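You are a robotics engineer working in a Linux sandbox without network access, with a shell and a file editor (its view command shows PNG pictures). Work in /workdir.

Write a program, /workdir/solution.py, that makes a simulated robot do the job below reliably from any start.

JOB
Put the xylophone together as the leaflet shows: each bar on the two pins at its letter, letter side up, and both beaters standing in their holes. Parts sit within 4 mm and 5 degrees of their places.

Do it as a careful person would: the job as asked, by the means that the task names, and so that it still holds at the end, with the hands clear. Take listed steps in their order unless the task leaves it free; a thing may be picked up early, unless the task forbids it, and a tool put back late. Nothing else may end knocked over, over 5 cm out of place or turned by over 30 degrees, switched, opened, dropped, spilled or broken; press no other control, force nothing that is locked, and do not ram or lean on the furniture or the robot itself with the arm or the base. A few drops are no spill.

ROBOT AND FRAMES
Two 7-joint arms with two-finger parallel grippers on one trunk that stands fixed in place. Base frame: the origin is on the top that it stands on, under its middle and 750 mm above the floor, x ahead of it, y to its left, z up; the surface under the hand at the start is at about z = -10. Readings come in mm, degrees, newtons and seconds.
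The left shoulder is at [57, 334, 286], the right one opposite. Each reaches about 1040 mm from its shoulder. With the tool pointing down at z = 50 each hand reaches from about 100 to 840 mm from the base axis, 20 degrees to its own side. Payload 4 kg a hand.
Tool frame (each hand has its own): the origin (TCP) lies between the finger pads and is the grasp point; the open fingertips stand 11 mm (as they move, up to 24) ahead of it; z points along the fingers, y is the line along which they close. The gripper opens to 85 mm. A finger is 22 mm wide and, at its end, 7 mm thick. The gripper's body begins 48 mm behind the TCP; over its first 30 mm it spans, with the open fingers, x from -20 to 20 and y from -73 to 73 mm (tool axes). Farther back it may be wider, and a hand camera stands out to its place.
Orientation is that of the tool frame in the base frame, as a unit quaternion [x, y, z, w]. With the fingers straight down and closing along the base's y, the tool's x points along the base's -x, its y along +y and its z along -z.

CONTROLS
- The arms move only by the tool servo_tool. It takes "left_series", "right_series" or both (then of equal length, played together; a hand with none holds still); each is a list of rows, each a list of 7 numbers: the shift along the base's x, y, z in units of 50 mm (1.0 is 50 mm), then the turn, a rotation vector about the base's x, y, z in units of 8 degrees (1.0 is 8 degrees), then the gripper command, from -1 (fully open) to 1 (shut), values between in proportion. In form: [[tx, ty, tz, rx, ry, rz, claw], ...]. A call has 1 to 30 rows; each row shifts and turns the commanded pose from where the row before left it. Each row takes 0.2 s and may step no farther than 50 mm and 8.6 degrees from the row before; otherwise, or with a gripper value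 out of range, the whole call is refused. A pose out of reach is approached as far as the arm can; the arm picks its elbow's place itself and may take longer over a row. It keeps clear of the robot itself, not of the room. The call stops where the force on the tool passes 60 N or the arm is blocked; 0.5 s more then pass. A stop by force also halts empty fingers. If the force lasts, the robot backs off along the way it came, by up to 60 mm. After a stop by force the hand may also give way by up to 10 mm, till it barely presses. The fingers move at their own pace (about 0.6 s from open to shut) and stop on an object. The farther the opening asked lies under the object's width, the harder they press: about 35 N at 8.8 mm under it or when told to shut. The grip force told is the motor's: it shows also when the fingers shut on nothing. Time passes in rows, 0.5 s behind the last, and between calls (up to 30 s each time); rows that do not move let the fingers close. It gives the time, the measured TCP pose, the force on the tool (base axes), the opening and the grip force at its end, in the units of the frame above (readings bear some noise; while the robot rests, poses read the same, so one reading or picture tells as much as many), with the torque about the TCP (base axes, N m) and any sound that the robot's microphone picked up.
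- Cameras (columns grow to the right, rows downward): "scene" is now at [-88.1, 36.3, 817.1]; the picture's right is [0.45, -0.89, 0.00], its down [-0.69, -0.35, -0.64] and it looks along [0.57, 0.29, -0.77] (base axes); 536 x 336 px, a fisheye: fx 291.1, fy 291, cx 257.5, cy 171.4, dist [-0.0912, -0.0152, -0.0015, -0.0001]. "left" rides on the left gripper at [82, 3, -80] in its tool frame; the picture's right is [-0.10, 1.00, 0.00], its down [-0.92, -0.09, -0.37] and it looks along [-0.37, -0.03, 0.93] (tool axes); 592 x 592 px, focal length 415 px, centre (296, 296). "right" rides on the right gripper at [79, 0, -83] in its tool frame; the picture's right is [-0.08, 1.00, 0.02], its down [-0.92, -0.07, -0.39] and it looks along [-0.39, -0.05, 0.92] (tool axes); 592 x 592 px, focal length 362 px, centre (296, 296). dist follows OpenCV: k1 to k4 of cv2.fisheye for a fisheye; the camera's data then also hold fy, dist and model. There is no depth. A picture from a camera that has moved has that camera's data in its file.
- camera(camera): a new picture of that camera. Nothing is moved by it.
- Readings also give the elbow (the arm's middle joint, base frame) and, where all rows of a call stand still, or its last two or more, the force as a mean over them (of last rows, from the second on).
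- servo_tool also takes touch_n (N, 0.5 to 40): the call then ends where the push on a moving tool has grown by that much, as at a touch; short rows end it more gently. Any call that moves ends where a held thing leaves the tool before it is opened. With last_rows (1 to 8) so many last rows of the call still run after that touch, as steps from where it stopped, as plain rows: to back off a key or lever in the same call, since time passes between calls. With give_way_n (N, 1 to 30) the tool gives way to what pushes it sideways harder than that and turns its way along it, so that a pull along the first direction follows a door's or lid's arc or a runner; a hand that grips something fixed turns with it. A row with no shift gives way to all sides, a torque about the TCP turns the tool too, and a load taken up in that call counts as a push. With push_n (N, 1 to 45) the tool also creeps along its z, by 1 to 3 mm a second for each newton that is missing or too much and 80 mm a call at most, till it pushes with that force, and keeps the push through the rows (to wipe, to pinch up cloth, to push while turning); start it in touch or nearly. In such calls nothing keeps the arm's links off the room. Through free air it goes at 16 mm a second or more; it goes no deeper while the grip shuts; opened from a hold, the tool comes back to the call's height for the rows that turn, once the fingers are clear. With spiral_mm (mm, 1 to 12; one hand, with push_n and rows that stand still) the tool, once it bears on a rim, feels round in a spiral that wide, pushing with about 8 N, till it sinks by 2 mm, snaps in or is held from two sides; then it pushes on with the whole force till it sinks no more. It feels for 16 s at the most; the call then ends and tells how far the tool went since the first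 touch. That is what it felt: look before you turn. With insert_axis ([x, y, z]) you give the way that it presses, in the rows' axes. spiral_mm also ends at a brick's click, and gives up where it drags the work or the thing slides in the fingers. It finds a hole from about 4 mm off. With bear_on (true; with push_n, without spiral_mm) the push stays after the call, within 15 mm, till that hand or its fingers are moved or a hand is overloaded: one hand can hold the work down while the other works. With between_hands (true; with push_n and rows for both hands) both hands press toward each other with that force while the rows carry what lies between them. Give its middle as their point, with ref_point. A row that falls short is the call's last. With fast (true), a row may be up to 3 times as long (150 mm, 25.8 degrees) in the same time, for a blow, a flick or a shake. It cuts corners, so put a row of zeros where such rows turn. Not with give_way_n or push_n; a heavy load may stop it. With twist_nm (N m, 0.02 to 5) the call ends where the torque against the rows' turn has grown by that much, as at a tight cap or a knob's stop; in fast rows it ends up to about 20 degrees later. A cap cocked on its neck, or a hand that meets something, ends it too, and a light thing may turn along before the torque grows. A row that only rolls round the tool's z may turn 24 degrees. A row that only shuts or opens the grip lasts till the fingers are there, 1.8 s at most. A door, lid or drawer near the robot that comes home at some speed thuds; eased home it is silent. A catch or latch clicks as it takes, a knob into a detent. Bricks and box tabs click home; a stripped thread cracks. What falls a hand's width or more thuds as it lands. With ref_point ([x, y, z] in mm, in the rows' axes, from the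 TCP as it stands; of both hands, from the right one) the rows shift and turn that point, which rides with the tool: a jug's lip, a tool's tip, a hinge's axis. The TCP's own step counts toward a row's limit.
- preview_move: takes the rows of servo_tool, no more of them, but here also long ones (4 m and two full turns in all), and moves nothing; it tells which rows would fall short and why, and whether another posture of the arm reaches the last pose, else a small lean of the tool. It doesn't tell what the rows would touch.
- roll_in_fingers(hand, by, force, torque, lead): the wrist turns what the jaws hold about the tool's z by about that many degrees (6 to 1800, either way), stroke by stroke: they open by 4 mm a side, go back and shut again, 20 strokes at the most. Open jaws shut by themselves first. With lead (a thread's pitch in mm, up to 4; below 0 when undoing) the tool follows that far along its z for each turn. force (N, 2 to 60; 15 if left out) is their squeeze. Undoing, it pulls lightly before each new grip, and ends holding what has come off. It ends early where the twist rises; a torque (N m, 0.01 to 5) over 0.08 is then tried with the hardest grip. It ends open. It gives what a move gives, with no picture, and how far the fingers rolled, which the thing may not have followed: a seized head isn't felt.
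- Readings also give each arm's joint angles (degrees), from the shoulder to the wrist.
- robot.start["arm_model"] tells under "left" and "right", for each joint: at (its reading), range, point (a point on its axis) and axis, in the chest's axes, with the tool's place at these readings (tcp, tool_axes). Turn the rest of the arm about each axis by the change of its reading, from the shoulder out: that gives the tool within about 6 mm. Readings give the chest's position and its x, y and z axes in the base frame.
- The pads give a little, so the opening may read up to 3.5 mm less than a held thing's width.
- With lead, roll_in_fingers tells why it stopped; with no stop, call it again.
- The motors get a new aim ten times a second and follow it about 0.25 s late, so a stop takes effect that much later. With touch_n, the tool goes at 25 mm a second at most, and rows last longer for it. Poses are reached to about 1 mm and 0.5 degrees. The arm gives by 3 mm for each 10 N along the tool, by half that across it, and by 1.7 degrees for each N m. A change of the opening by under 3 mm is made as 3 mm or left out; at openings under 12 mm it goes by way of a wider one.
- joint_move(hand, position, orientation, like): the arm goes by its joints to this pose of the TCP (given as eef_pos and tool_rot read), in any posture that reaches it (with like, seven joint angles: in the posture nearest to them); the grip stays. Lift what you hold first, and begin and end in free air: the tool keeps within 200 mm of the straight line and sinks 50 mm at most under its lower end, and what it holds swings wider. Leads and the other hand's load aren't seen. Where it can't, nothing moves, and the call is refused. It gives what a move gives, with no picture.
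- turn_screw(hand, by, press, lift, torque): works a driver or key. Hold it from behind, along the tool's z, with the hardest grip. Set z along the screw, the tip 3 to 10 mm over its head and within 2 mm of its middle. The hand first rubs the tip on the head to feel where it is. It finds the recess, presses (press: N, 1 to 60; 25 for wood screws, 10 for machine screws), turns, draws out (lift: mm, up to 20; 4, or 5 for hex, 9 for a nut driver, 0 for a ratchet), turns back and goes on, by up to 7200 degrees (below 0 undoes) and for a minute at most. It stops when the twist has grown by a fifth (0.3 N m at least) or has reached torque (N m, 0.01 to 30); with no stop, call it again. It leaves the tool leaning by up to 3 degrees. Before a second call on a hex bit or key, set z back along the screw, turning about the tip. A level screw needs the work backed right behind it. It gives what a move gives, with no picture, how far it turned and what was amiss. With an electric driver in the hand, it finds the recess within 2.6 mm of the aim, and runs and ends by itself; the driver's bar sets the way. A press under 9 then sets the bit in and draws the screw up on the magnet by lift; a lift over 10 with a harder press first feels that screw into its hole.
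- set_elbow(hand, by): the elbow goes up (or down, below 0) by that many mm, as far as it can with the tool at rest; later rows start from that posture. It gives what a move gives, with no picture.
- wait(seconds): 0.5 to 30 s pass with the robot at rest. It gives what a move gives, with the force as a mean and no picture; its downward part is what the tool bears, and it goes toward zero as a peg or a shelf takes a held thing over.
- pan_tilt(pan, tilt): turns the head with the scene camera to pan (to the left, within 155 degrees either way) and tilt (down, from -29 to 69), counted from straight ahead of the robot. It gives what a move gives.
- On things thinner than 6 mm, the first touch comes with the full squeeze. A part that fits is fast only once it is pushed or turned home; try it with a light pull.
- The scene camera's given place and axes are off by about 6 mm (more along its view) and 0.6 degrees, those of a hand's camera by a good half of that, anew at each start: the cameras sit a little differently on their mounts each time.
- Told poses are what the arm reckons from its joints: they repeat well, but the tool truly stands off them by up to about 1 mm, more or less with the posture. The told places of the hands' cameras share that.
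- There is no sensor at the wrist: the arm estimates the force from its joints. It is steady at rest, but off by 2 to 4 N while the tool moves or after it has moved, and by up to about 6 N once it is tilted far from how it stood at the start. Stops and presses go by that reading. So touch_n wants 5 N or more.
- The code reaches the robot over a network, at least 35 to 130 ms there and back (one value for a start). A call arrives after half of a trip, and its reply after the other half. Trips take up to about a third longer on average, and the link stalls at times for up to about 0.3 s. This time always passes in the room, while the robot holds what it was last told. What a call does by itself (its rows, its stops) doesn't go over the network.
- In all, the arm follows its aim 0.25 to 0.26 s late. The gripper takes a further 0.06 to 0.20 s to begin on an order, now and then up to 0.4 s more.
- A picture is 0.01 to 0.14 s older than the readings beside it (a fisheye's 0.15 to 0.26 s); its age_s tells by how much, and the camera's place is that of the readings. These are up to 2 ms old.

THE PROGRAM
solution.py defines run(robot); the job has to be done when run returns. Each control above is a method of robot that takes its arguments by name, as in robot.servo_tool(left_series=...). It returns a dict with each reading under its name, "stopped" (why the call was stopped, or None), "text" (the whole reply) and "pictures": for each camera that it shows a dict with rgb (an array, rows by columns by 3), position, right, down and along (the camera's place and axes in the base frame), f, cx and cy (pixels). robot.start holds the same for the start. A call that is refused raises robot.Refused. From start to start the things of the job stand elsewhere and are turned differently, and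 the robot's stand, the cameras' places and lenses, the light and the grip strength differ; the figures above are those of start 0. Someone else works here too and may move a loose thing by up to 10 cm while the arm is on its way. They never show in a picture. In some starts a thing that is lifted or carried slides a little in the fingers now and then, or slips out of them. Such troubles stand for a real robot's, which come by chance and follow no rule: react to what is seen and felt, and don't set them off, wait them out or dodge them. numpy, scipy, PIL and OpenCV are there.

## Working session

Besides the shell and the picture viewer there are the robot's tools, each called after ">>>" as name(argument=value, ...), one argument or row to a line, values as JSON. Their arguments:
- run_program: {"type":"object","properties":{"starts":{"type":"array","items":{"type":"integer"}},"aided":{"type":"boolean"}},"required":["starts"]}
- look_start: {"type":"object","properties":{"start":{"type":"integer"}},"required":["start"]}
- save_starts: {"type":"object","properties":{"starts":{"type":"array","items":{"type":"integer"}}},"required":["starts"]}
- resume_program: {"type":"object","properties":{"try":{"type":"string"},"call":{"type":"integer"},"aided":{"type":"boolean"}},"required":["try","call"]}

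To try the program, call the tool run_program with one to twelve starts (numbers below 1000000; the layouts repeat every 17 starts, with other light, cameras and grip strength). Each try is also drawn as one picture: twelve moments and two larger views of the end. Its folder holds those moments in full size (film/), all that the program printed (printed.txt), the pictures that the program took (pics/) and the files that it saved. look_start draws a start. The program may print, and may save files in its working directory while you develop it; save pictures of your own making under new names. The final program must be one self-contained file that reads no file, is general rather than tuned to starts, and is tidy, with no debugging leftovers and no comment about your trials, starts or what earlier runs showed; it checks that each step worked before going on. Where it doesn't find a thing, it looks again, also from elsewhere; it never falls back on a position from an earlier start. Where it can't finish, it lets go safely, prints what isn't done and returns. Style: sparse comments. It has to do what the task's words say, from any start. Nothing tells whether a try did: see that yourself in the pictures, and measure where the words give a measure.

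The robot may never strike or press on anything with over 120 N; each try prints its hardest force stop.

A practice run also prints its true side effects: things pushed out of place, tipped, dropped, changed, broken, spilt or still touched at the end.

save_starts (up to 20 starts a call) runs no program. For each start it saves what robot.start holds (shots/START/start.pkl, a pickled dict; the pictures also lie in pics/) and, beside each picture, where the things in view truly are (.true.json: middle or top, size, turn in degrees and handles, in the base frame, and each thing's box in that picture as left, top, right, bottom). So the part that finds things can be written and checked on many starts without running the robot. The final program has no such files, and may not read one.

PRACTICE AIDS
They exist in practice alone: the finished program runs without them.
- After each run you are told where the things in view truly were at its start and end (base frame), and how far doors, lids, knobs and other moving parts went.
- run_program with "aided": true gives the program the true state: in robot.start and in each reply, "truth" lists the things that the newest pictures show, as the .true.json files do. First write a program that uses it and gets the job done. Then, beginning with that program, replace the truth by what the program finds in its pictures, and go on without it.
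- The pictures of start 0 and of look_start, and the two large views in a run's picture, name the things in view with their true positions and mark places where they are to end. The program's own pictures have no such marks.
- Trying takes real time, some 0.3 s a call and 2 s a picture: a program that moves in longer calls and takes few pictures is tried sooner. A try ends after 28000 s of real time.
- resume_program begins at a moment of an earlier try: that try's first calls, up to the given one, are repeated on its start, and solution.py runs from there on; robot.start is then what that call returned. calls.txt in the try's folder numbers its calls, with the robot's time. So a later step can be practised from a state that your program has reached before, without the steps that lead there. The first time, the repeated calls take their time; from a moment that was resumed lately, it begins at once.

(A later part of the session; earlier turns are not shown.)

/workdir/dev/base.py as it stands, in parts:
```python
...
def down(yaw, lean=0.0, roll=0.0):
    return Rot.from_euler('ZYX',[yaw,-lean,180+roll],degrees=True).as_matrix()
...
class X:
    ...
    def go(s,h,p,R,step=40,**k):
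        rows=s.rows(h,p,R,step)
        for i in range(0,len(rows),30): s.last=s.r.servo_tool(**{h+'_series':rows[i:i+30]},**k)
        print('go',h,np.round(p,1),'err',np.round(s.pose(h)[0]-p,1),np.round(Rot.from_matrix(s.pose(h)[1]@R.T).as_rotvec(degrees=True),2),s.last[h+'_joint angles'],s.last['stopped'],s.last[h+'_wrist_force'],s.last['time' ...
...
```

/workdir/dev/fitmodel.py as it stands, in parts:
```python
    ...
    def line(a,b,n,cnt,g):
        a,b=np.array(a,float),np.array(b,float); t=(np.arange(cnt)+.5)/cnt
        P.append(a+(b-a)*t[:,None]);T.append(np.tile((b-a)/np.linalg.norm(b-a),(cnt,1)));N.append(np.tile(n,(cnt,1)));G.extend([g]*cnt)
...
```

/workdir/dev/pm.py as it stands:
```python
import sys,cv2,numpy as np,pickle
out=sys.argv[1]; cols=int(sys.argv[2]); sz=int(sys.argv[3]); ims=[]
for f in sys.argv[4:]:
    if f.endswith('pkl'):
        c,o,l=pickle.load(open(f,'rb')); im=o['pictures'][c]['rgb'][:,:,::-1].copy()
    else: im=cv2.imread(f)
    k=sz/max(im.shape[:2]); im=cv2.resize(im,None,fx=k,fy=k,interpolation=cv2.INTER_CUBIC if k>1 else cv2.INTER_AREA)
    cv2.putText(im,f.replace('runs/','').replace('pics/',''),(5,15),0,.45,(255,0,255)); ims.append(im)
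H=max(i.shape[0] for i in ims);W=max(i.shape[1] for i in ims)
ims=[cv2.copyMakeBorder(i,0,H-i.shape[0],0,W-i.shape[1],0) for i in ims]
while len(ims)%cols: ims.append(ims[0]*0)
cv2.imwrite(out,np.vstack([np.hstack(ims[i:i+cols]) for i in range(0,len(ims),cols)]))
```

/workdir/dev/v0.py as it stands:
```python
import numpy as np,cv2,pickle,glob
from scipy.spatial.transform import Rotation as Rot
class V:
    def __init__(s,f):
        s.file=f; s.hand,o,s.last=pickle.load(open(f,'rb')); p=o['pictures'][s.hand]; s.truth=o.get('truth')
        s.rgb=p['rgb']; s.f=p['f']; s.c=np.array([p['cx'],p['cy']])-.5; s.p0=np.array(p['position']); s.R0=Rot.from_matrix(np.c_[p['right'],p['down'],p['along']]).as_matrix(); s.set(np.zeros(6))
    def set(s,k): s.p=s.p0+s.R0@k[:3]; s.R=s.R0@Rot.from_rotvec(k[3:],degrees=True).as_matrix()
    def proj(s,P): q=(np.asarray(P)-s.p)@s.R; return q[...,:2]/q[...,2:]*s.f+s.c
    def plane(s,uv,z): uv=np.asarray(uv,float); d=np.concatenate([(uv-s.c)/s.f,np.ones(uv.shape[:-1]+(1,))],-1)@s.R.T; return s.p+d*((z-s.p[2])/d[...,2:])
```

View /workdir/dev/m.png

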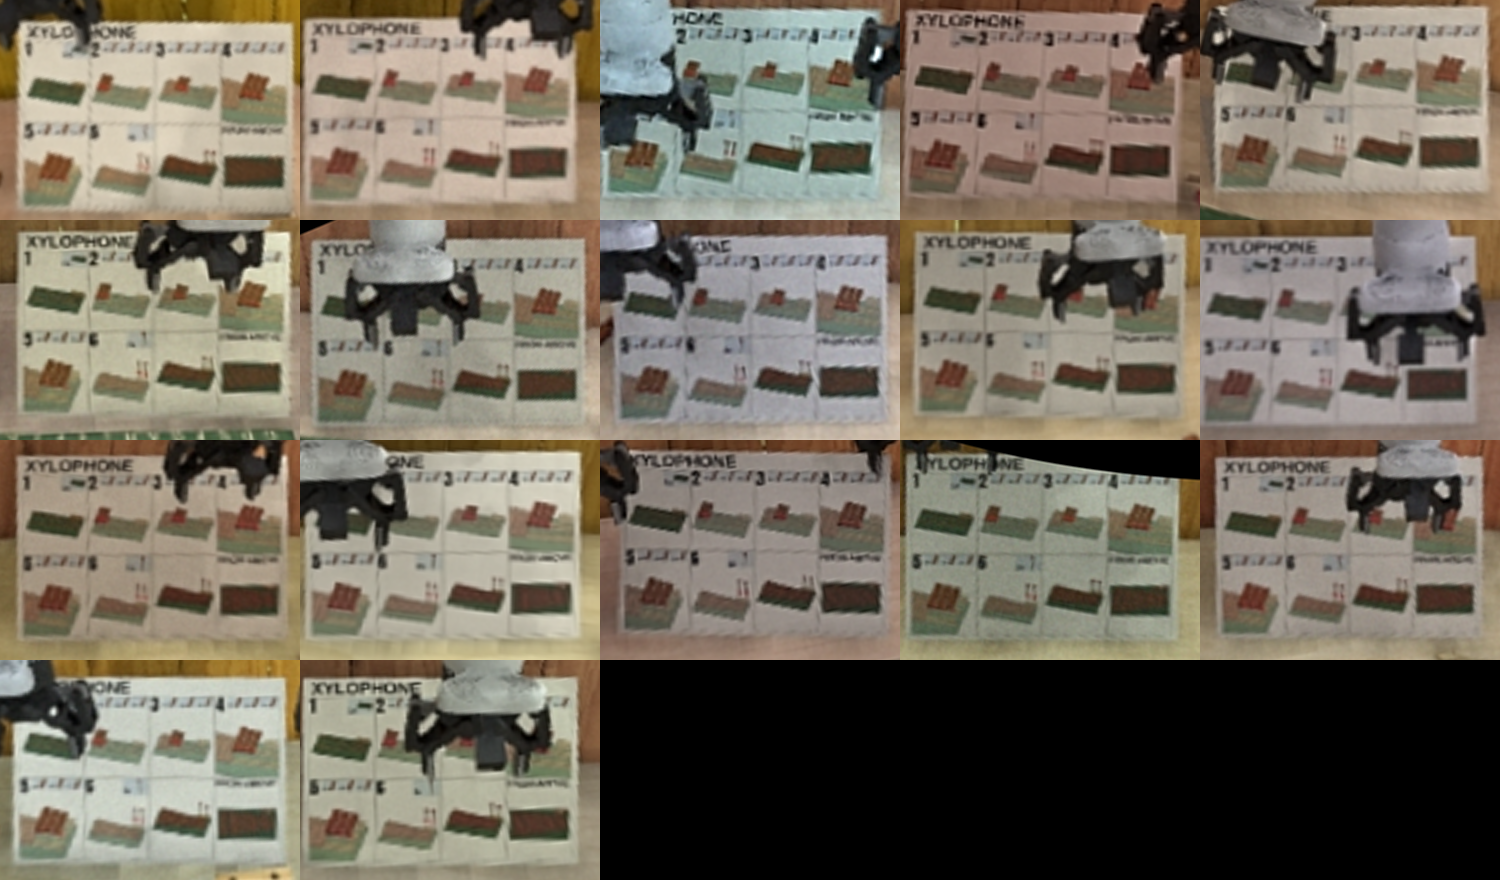

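```bash
cd /workdir; tail -42 runs/005_start0/log.txt | cut -c1-170; python3 dev/pm.py dev/m.png 3 520 runs/005_start0/v*{scene,hand,leaf}.pkl; python3 dev/fitmodel.py runs/005_start0 | head -2
```

```text
go left [420 600 200] err [0.7 0.4 0.3] [0.   0.11 0.11] [-175.5, -49.2, -97.1, 93.3, -49.2, 82.5, 83.2] None [-1.2, -0.6, -2.0] 91.4
go left [420 600  25] err [ 0.5 -1.6 52.3] [ 0.34  0.11 -0.34] [-175.3, -73.3, -87.7, 102.5, -73.1, 88.3, 98.2] None [0.5, 0.0, -0.4] 92.8
gap 9.7
small [0, 0, 0] [420.5, 598.3, 77.5] [1.0, -0.003, -0.001, -0.002] [0.4, -0.1, -0.4] 93.6
small [0, 0, 0] [420.5, 598.3, 77.6] [1.0, -0.003, -0.001, -0.002] [0.6, -0.1, -0.4] 94.4
small [0.5, 0, 0] [420.5, 598.3, 77.5] [1.0, -0.003, -0.001, -0.002] [0.4, 0.0, -0.5] 95.2
small [0.5, 0, 0] [421.5, 598.0, 77.5] [1.0, -0.003, -0.001, -0.002] [0.6, -0.2, -0.6] 96.0
small [0, -0.3, 0] [421.5, 598.1, 77.4] [1.0, -0.003, -0.001, -0.002] [0.6, -0.2, -0.5] 96.8
small [0, -0.3, 0] [421.5, 598.1, 77.4] [1.0, -0.003, -0.001, -0.002] [0.6, -0.3, -0.6] 97.6
small [-1, 1, 0] [420.5, 598.5, 77.3] [1.0, -0.003, -0.001, -0.002] [0.6, -0.4, -0.7] 98.4
small [0, 0, 0] [420.6, 598.4, 77.4] [1.0, -0.003, -0.001, -0.002] [0.6, -0.3, -0.4] 99.2
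wait [420.6, 598.4, 77.4]
go left [420 600   0] err [ 1.  -3.4 14.8] [0.34 0.23 0.23] [-175.4, -83.8, -87.3, 104.5, -83.2, 90.7, 100.0] stopped in row 6 (left hand): the force on the tool changed 
up [421.0, 596.6, 14.8] [-0.1, 0.7, -0.2]
up [421.0, 596.2, 15.7] [0.8, 0.7, -0.7]
up [421.1, 596.6, 17.0] [0.8, 0.1, -0.6]
up [421.1, 596.5, 16.9] [0.9, 0.2, -0.6]
up [421.2, 596.5, 17.8] [1.3, -0.1, -0.6]
up [421.2, 596.5, 17.8] [1.2, -0.2, -0.4]
up [421.4, 596.4, 18.8] [1.2, -0.4, -0.8]
go left [420 600  60] err [  2.1  -3.3 -19.6] [ 0.23 -0.34 -0.34] [-175.5, -79.4, -87.4, 104.1, -79.4, 89.7, 100.0] None [0.6, -0.4, -1.6] 115.7
go left [420 600 200] err [ 0.5 -0.1 -1.1] [0.11 0.23 0.23] [-175.3, -64.1, -78.1, 93.6, -62.8, 99.0, 93.6] None [-0.3, -0.3, -1.1] 117.9
go left [420 600  25] err [-0.3 -1.2 47.2] [ 0.46  0.23 -0.34] [-175.3, -73.6, -88.3, 102.9, -73.5, 87.6, 98.5] None [-0.5, -1.4, -1.0] 120.0
gap 29.7
small [0, 0, 0] [419.7, 598.8, 72.2] [1.0, -0.003, -0.002, -0.004] [-0.7, -1.3, -1.0] 120.8
small [0, 0, 0] [419.7, 598.8, 72.1] [1.0, -0.003, -0.002, -0.004] [-0.5, -1.4, -1.0] 121.6
small [0.5, 0, 0] [420.8, 598.3, 72.1] [1.0, -0.003, -0.002, -0.004] [-0.6, -1.0, -1.1] 122.4
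small [0.5, 0, 0] [420.7, 598.3, 72.0] [1.0, -0.003, -0.002, -0.004] [-0.8, -0.9, -1.2] 123.2
small [0, -0.3, 0] [420.7, 598.3, 72.0] [1.0, -0.003, -0.002, -0.004] [-0.7, -0.9, -1.1] 124.0
small [0, -0.3, 0] [420.7, 598.3, 72.0] [1.0, -0.003, -0.002, -0.004] [-0.7, -0.9, -1.2] 124.8
small [-1, 1, 0] [419.8, 599.1, 72.2] [1.0, -0.003, -0.002, -0.004] [-0.9, -0.8, -1.4] 125.6
small [0, 0, 0] [419.9, 599.0, 72.3] [1.0, -0.003, -0.002, -0.004] [-0.9, -0.9, -1.2] 126.4
wait [419.9, 599.0, 72.3]
go left [420 600   0] err [ 1.9 -3.3 14.1] [ 0.34 -0.23 -0.34] [-175.5, -83.5, -87.8, 104.7, -83.4, 90.2, 100.7] stopped in row 5 (left hand): the force on the tool chang
up [422.0, 596.7, 14.1] [0.4, 0.0, 1.0]
up [422.4, 596.7, 14.9] [1.2, -0.4, 0.0]
up [422.1, 596.5, 16.0] [0.7, -0.7, 0.0]
up [422.2, 596.5, 16.0] [0.7, -0.8, 0.0]
up [422.3, 596.8, 17.2] [0.7, -0.9, 0.0]
up [422.2, 596.8, 17.1] [0.8, -0.9, -0.1]
up [422.2, 596.7, 18.0] [0.8, -0.6, -0.1]
go left [420 600  60] err [  2.3  -3.5 -20.7] [ 0.46 -0.23 -0.8 ] [-175.3, -78.7, -88.5, 104.3, -78.9, 88.3, 100.4] None [0.5, -2.5, -0.1] 142.5
runs/005_start0 true [284. 165. -10. -84.   1.] 1.0 fit [285.76 165.28  -6.66 -83.99] 0.9991 cams [-2.83  1.07 -2.38  0.23 -0.26  0.39 -2.78 -1.88  1.06  0.35 -0.06 -0.32] view sd [0.03 0.06 0.04 0.01 0.01 0.  ]
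 med resid by group [0.47, 0.18, 0.23, 0.28, 0.2] feat 0.12849950712234204 [14, 6, 7, 7, 9, 11, 14, 14, 14, 14, 14, 14] hole d 11.239979790323027
```

View /workdir/dev/m.png

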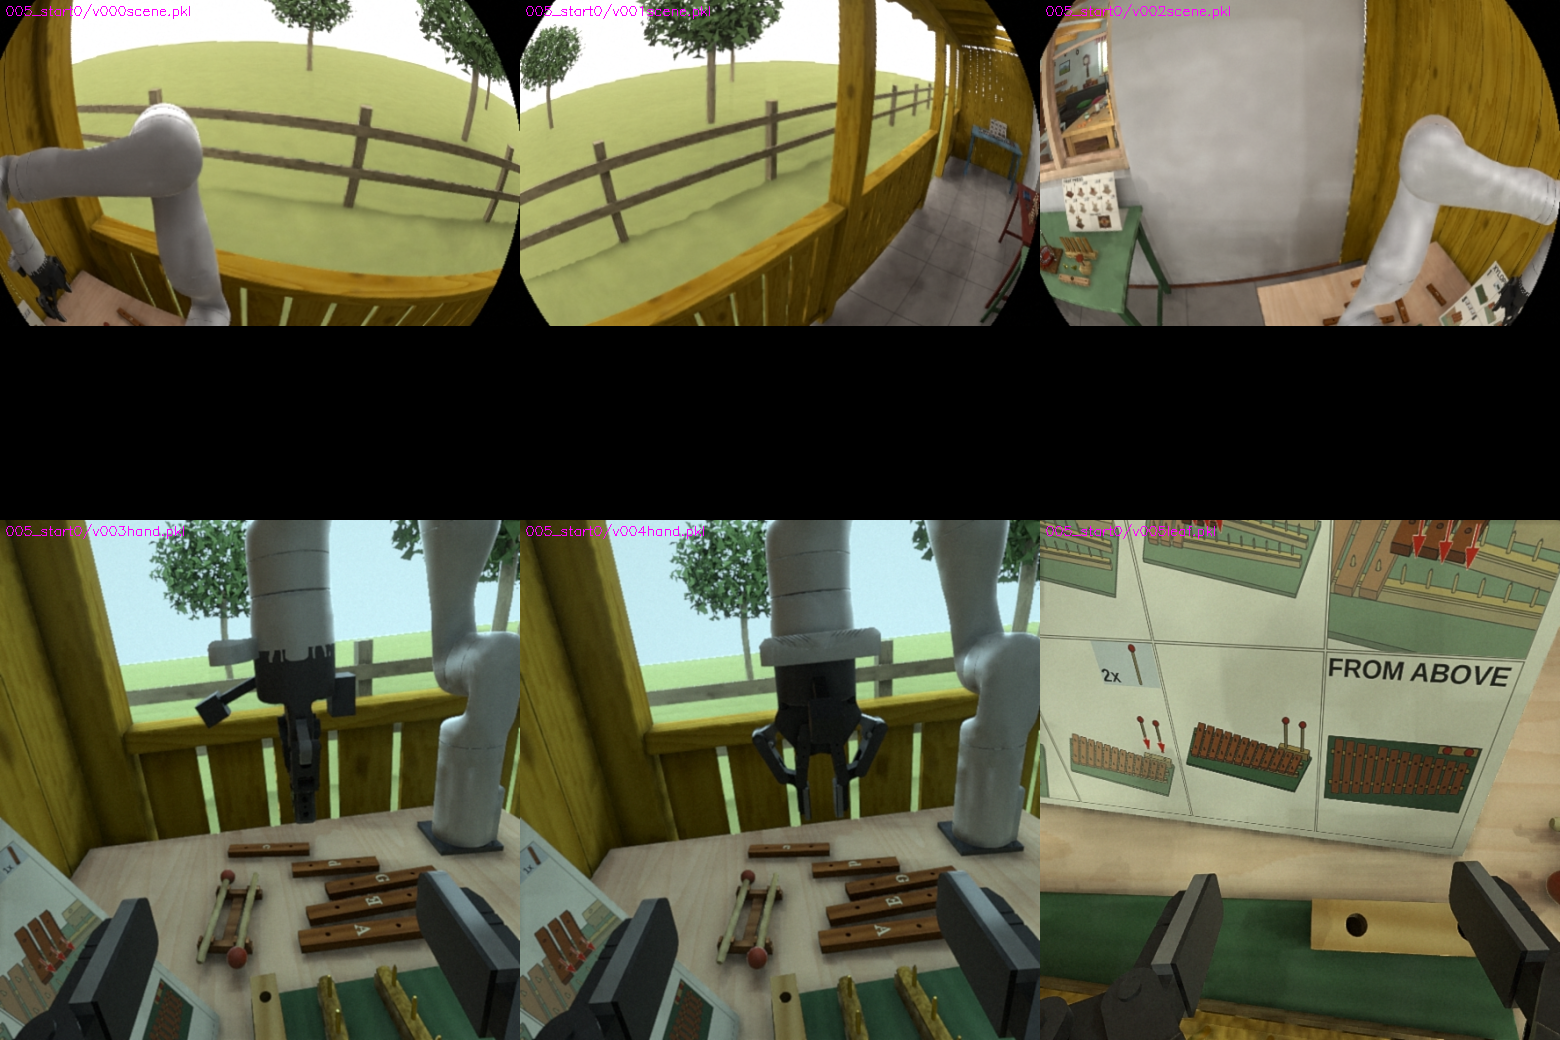

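```bash
cd /workdir; grep "go left" runs/005_start0/log.txt | head -13 | sed 's/err.*\] \[\(.*\)\] None.*/\1/' | cut -c1-170; cat dev/base.py > solution.py; cat >> solution.py <<'E'
LOG=open('log.txt','w')
def print(*a): LOG.write(' '.join(map(str,a))+'\n'); LOG.flush()
def run(robot):
    x=X(robot); h='left'
    x.claw[h]=0
    x.go(h,[300,100,150],down(-170))
    def mv(ds,**k):
        x.last=robot.servo_tool(left_series=[[*(np.array(d[:3])/50),0,0,(d[3]/8 if len(d)>3 else 0),x.claw[h]] for d in ds],**k); print(ds,x.last['left_eef_pos'],x.last['left_tool_rot'][:2],x.last['left_joint angles'][:4],x.last['left_wrist_force'])
    for d in [[0,0,0]]*2+[[.3,0,0]]*6+[[-.3,0,0]]*5+[[0,.3,0]]*4+[[0,0,0,.15]]*4: mv([d])
    for k in range(3):
        mv([[0,0,10],[.2,0,-10]])
    for k in range(6): mv([[0,0,-3]])
    mv([[0,0,-3]],touch_n=8); mv([[0,0,-3]],touch_n=8)
E
```

```text
go left [442.3 286.1 380. ] -37.9, 18.1, -62.1, 81.2, 16.0, 89.9, 157.1
go left [330 150 380] -9.2, 3.7, -45.5, 90.6, 2.8, 86.8, -6.3
go left [380 150 280] -52.9, 54.5, -44.3, 125.5, -57.8, 62.9, 155.0
go left [380 300 300] -110.3, -32.7, -76.3, 103.7, -32.1, 85.6, 39.2
go left [280 500 380] -131.4, -20.5, -64.4, 96.4, -18.5, 92.5, 30.0
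go left [330.  195.  320.7] -93.5, -45.2, -61.1, 102.9, -38.9, 100.3, 33.2
go left [320.2 225.  154.4] -113.2, -55.3, -86.2, 115.7, -45.8, 89.1, 45.6
go left [211.6 106.8 134.8] -45.3, -37.0, -86.0, 144.9, -72.9, 28.7, 42.5
go left [284.  154.5 127.4] -146.6, -35.1, -118.1, 144.9, -68.9, 74.2, 175.9
go left [229.3  65.3 158.6] -49.8, -32.1, -101.1, 126.9, -20.9, 39.1, 129.9
go left [355.7 207.6 151.5] -155.0, -31.3, -158.0, 103.7, -18.0, 72.8, 175.4
go left [280 500 380] -150.6, 8.3, -119.0, 96.5, 7.0, 87.2, -6.9
go left [420 600 200] -175.5, -49.2, -97.1, 93.3, -49.2, 82.5, 83.2
```

>>> run_program(
  starts=[0],
  aided=true,
)

```text
start 0: the program ran to its end; ended at 28 s after 33 calls; force stops 0; side effects: none; picture: runs/006_start0/film.png
truly, at the start (base frame, mm): xylophone frame middle [284.0, 165.0, 25.0], turned -84.0 degrees; low c note bar middle [161.0, 423.0, -3.0], turned 91.0 degrees; low d note bar middle [235.0, 586.0, -3.0], turned 98.0 degrees; low e note bar middle [257.0, -174.0, -3.0], turned -83.0 degrees; low f note bar middle [283.0, 676.0, -3.0], turned -84.0 degrees; low g note bar middle [231.0, -220.0, -3.0], turned 97.0 degrees; low a note bar middle [285.0, -123.0, -3.0], turned 94.0 degrees; high c note bar middle [401.0, -334.0, -3.0], turned 84.0 degrees; high d note bar middle [294.0, -267.0, -3.0], turned 90.0 degrees; high e note bar middle [336.0, 495.0, -3.0], turned -6.0 degrees; high f note bar middle [505.0, 496.0, -3.0], turned -170.0 degrees; high g note bar middle [232.0, 473.0, -3.0], turned -98.0 degrees; beater middle [433.0, -164.0, 9.0], turned -7.0 degrees; beater middle [477.0, -174.0, 9.0], turned -7.0 degrees; beater rest middle [455.0, -169.0, 1.0], turned -97.0 degrees; leaflet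 middle [557.0, 178.0, 123.0], turned -90.0 degrees
truly, at the end (base frame, mm): xylophone frame middle [284.0, 165.0, 25.0], turned -84.0 degrees; low c note bar middle [161.0, 423.0, -3.0], turned 91.0 degrees; low e note bar middle [257.0, -174.0, -3.0], turned -83.0 degrees; low f note bar middle [283.0, 676.0, -3.0], turned -84.0 degrees; low g note bar middle [231.0, -220.0, -3.0], turned 97.0 degrees; low a note bar middle [285.0, -123.0, -3.0], turned 94.0 degrees; low h note bar middle [124.0, 523.0, -3.0], turned 90.0 degrees; high c note bar middle [401.0, -334.0, -3.0], turned 84.0 degrees; high d note bar middle [294.0, -267.0, -3.0], turned 90.0 degrees; high e note bar middle [336.0, 495.0, -3.0], turned -6.0 degrees; high f note bar middle [505.0, 496.0, -3.0], turned -170.0 degrees; high g note bar middle [232.0, 473.0, -3.0], turned -98.0 degrees; beater middle [433.0, -164.0, 9.0], turned -7.0 degrees; beater middle [477.0, -174.0, 9.0], turned -7.0 degrees; leaflet middle [557.0, 178.0, 123.0], turned -90.0 degrees; beater rest middle [455.0, -169.0, 1.0], turned -97.0 degrees
```

```bash
cd /workdir; cat runs/006_start0/log.txt
```

```text
go left [300 100 150] err [-0.7 -0.4 -0.4] [ 0.11  0.01 -0.24] [4.8, 24.9, -51.4, 119.5, 26.5, 47.6, 98.3] None [0.9, -2.6, -0.5] 2.3
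[[0, 0, 0]] [299.4, 99.7, 149.7] [-0.089, 0.996] [4.8, 24.9, -51.3, 119.5] [1.0, -2.7, -0.6]
[[0, 0, 0]] [299.4, 99.7, 149.7] [-0.089, 0.996] [4.8, 24.9, -51.3, 119.5] [1.0, -2.7, -0.6]
[[0.3, 0, 0]] [300.3, 100.2, 149.8] [-0.089, 0.996] [4.6, 24.9, -51.2, 119.4] [0.3, -3.0, -0.8]
[[0.3, 0, 0]] [300.2, 100.2, 149.8] [-0.089, 0.996] [4.6, 24.9, -51.2, 119.4] [0.4, -3.1, -0.9]
[[0.3, 0, 0]] [300.2, 100.2, 149.8] [-0.089, 0.996] [4.7, 24.9, -51.2, 119.4] [0.4, -3.0, -0.9]
[[0.3, 0, 0]] [301.0, 99.9, 149.7] [-0.089, 0.996] [4.7, 25.0, -51.2, 119.3] [0.2, -3.4, -1.5]
[[0.3, 0, 0]] [301.0, 99.9, 149.9] [-0.089, 0.996] [4.7, 25.0, -51.2, 119.3] [0.4, -3.5, -1.4]
[[0.3, 0, 0]] [301.0, 99.9, 149.9] [-0.089, 0.996] [4.7, 25.0, -51.2, 119.3] [0.4, -3.5, -1.5]
[[-0.3, 0, 0]] [301.0, 99.9, 149.9] [-0.089, 0.996] [4.7, 25.0, -51.2, 119.3] [0.4, -3.5, -1.4]
[[-0.3, 0, 0]] [301.0, 99.9, 149.9] [-0.089, 0.996] [4.7, 25.0, -51.2, 119.3] [0.3, -3.5, -1.5]
[[-0.3, 0, 0]] [301.0, 99.9, 149.9] [-0.089, 0.996] [4.7, 25.0, -51.2, 119.3] [0.2, -3.6, -1.5]
[[-0.3, 0, 0]] [301.0, 99.9, 149.9] [-0.089, 0.996] [4.7, 25.0, -51.2, 119.3] [0.2, -3.5, -1.5]
[[-0.3, 0, 0]] [299.9, 99.4, 149.7] [-0.089, 0.996] [4.8, 25.0, -51.2, 119.4] [0.7, -3.1, -1.7]
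[[0, 0.3, 0]] [300.0, 99.4, 149.8] [-0.089, 0.996] [4.8, 24.9, -51.2, 119.4] [0.6, -3.1, -1.6]
[[0, 0.3, 0]] [299.7, 100.3, 150.0] [-0.089, 0.996] [4.6, 24.8, -51.3, 119.5] [0.8, -2.9, -1.5]
[[0, 0.3, 0]] [299.7, 100.3, 150.0] [-0.089, 0.996] [4.6, 24.9, -51.3, 119.5] [0.8, -2.8, -1.5]
[[0, 0.3, 0]] [300.5, 100.7, 149.7] [-0.089, 0.996] [4.5, 24.9, -51.3, 119.4] [0.5, -2.9, -1.5]
[[0, 0, 0, 0.15]] [300.4, 100.7, 149.7] [-0.089, 0.996] [4.5, 24.9, -51.3, 119.5] [0.5, -2.8, -1.5]
[[0, 0, 0, 0.15]] [300.4, 100.7, 149.7] [-0.089, 0.996] [4.5, 24.9, -51.3, 119.5] [0.6, -2.8, -1.5]
[[0, 0, 0, 0.15]] [300.4, 100.7, 149.7] [-0.089, 0.996] [4.5, 24.9, -51.3, 119.5] [0.7, -2.8, -1.5]
[[0, 0, 0, 0.15]] [300.4, 100.7, 149.7] [-0.093, 0.996] [4.6, 24.8, -51.1, 119.5] [0.5, -2.9, -1.2]
[[0, 0, 10], [0.2, 0, -10]] [300.1, 101.2, 150.0] [-0.093, 0.996] [4.5, 24.8, -51.2, 119.5] [0.3, -1.1, -1.6]
[[0, 0, 10], [0.2, 0, -10]] [300.0, 101.2, 149.8] [-0.093, 0.996] [4.5, 24.8, -51.2, 119.5] [0.2, 0.1, -1.3]
[[0, 0, 10], [0.2, 0, -10]] [300.4, 100.9, 150.6] [-0.093, 0.996] [4.5, 24.8, -51.3, 119.4] [1.4, 1.2, -0.8]
[[0, 0, -3]] [300.4, 100.9, 147.0] [-0.093, 0.996] [4.8, 25.2, -50.9, 119.7] [1.0, 0.8, -0.2]
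[[0, 0, -3]] [300.5, 100.8, 144.4] [-0.093, 0.996] [5.2, 25.5, -50.5, 119.9] [0.8, 0.0, -0.7]
[[0, 0, -3]] [300.1, 101.1, 141.0] [-0.093, 0.996] [5.6, 25.8, -50.1, 120.3] [1.0, -1.3, -1.0]
[[0, 0, -3]] [300.7, 100.9, 138.6] [-0.093, 0.996] [5.8, 26.1, -49.8, 120.4] [0.9, -1.6, -0.6]
[[0, 0, -3]] [301.0, 100.6, 134.8] [-0.093, 0.996] [6.3, 26.5, -49.4, 120.7] [0.4, -1.7, -1.0]
[[0, 0, -3]] [300.7, 101.4, 132.4] [-0.093, 0.996] [6.4, 26.7, -49.1, 121.0] [-0.3, -1.9, -1.2]
[[0, 0, -3]] [300.5, 101.6, 129.7] [-0.093, 0.996] [6.8, 27.1, -48.7, 121.2] [-0.7, -1.4, -0.6]
[[0, 0, -3]] [300.7, 101.7, 126.6] [-0.093, 0.996] [7.2, 27.4, -48.3, 121.5] [-0.4, -2.0, -0.5]
```

```bash
cd /workdir; python3 - <<'E'
import sys; sys.path.insert(0,'dev')
from v0 import *
F,C,_=pickle.load(open('runs/005_start0/cal.pk','rb'))
def rect(v,o,a,b,ra,rb,k=3):
    U,W=np.meshgrid(np.arange(*ra,1/k),np.arange(*rb,1/k)); q=v.proj(o+U[...,None]*a+W[...,None]*b).astype('f4')
    im=cv2.remap(v.rgb[:,:,::-1],q[...,0],q[...,1],cv2.INTER_CUBIC); im=(255*(im/255)**.6).astype('u1')
    for u in range(ra[0],ra[1],20): cv2.line(im,((u-ra[0])*k,0),((u-ra[0])*k,9999),(255,255,0)); cv2.putText(im,str(u),((u-ra[0])*k,12),0,.4,(0,0,255))
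    for u in range(rb[0],rb[1],20): cv2.line(im,(0,(u-rb[0])*k),(9999,(u-rb[0])*k),(255,255,0)); cv2.putText(im,str(u),(0,(u-rb[0])*k),0,.4,(0,0,255))
    return im
ims=[]
for f,ax,ra in(('v003hand',0,(-60,120)),('v004hand',1,(-80,80))):
    v=V(f'runs/005_start0/{f}.pkl'); v.set(C[0]); p=np.array(v.last['right_eef_pos']); R=Rot.from_quat(v.last['right_tool_rot']).as_matrix()
    ims.append(rect(v,p,R[:,ax],R[:,2],ra,(-160,40)))
v=V('runs/003_start0/v011.pkl'); v.set(C[1]); R=Rot.from_euler('z',-97,degrees=True).as_matrix()
ims.append(rect(v,np.array([455,-169,9.]),R[:,1],R[:,0],(-60,60),(-100,100)))
cv2.imwrite('dev/m.png',np.hstack(ims))
E
```

```text
(no output)
```

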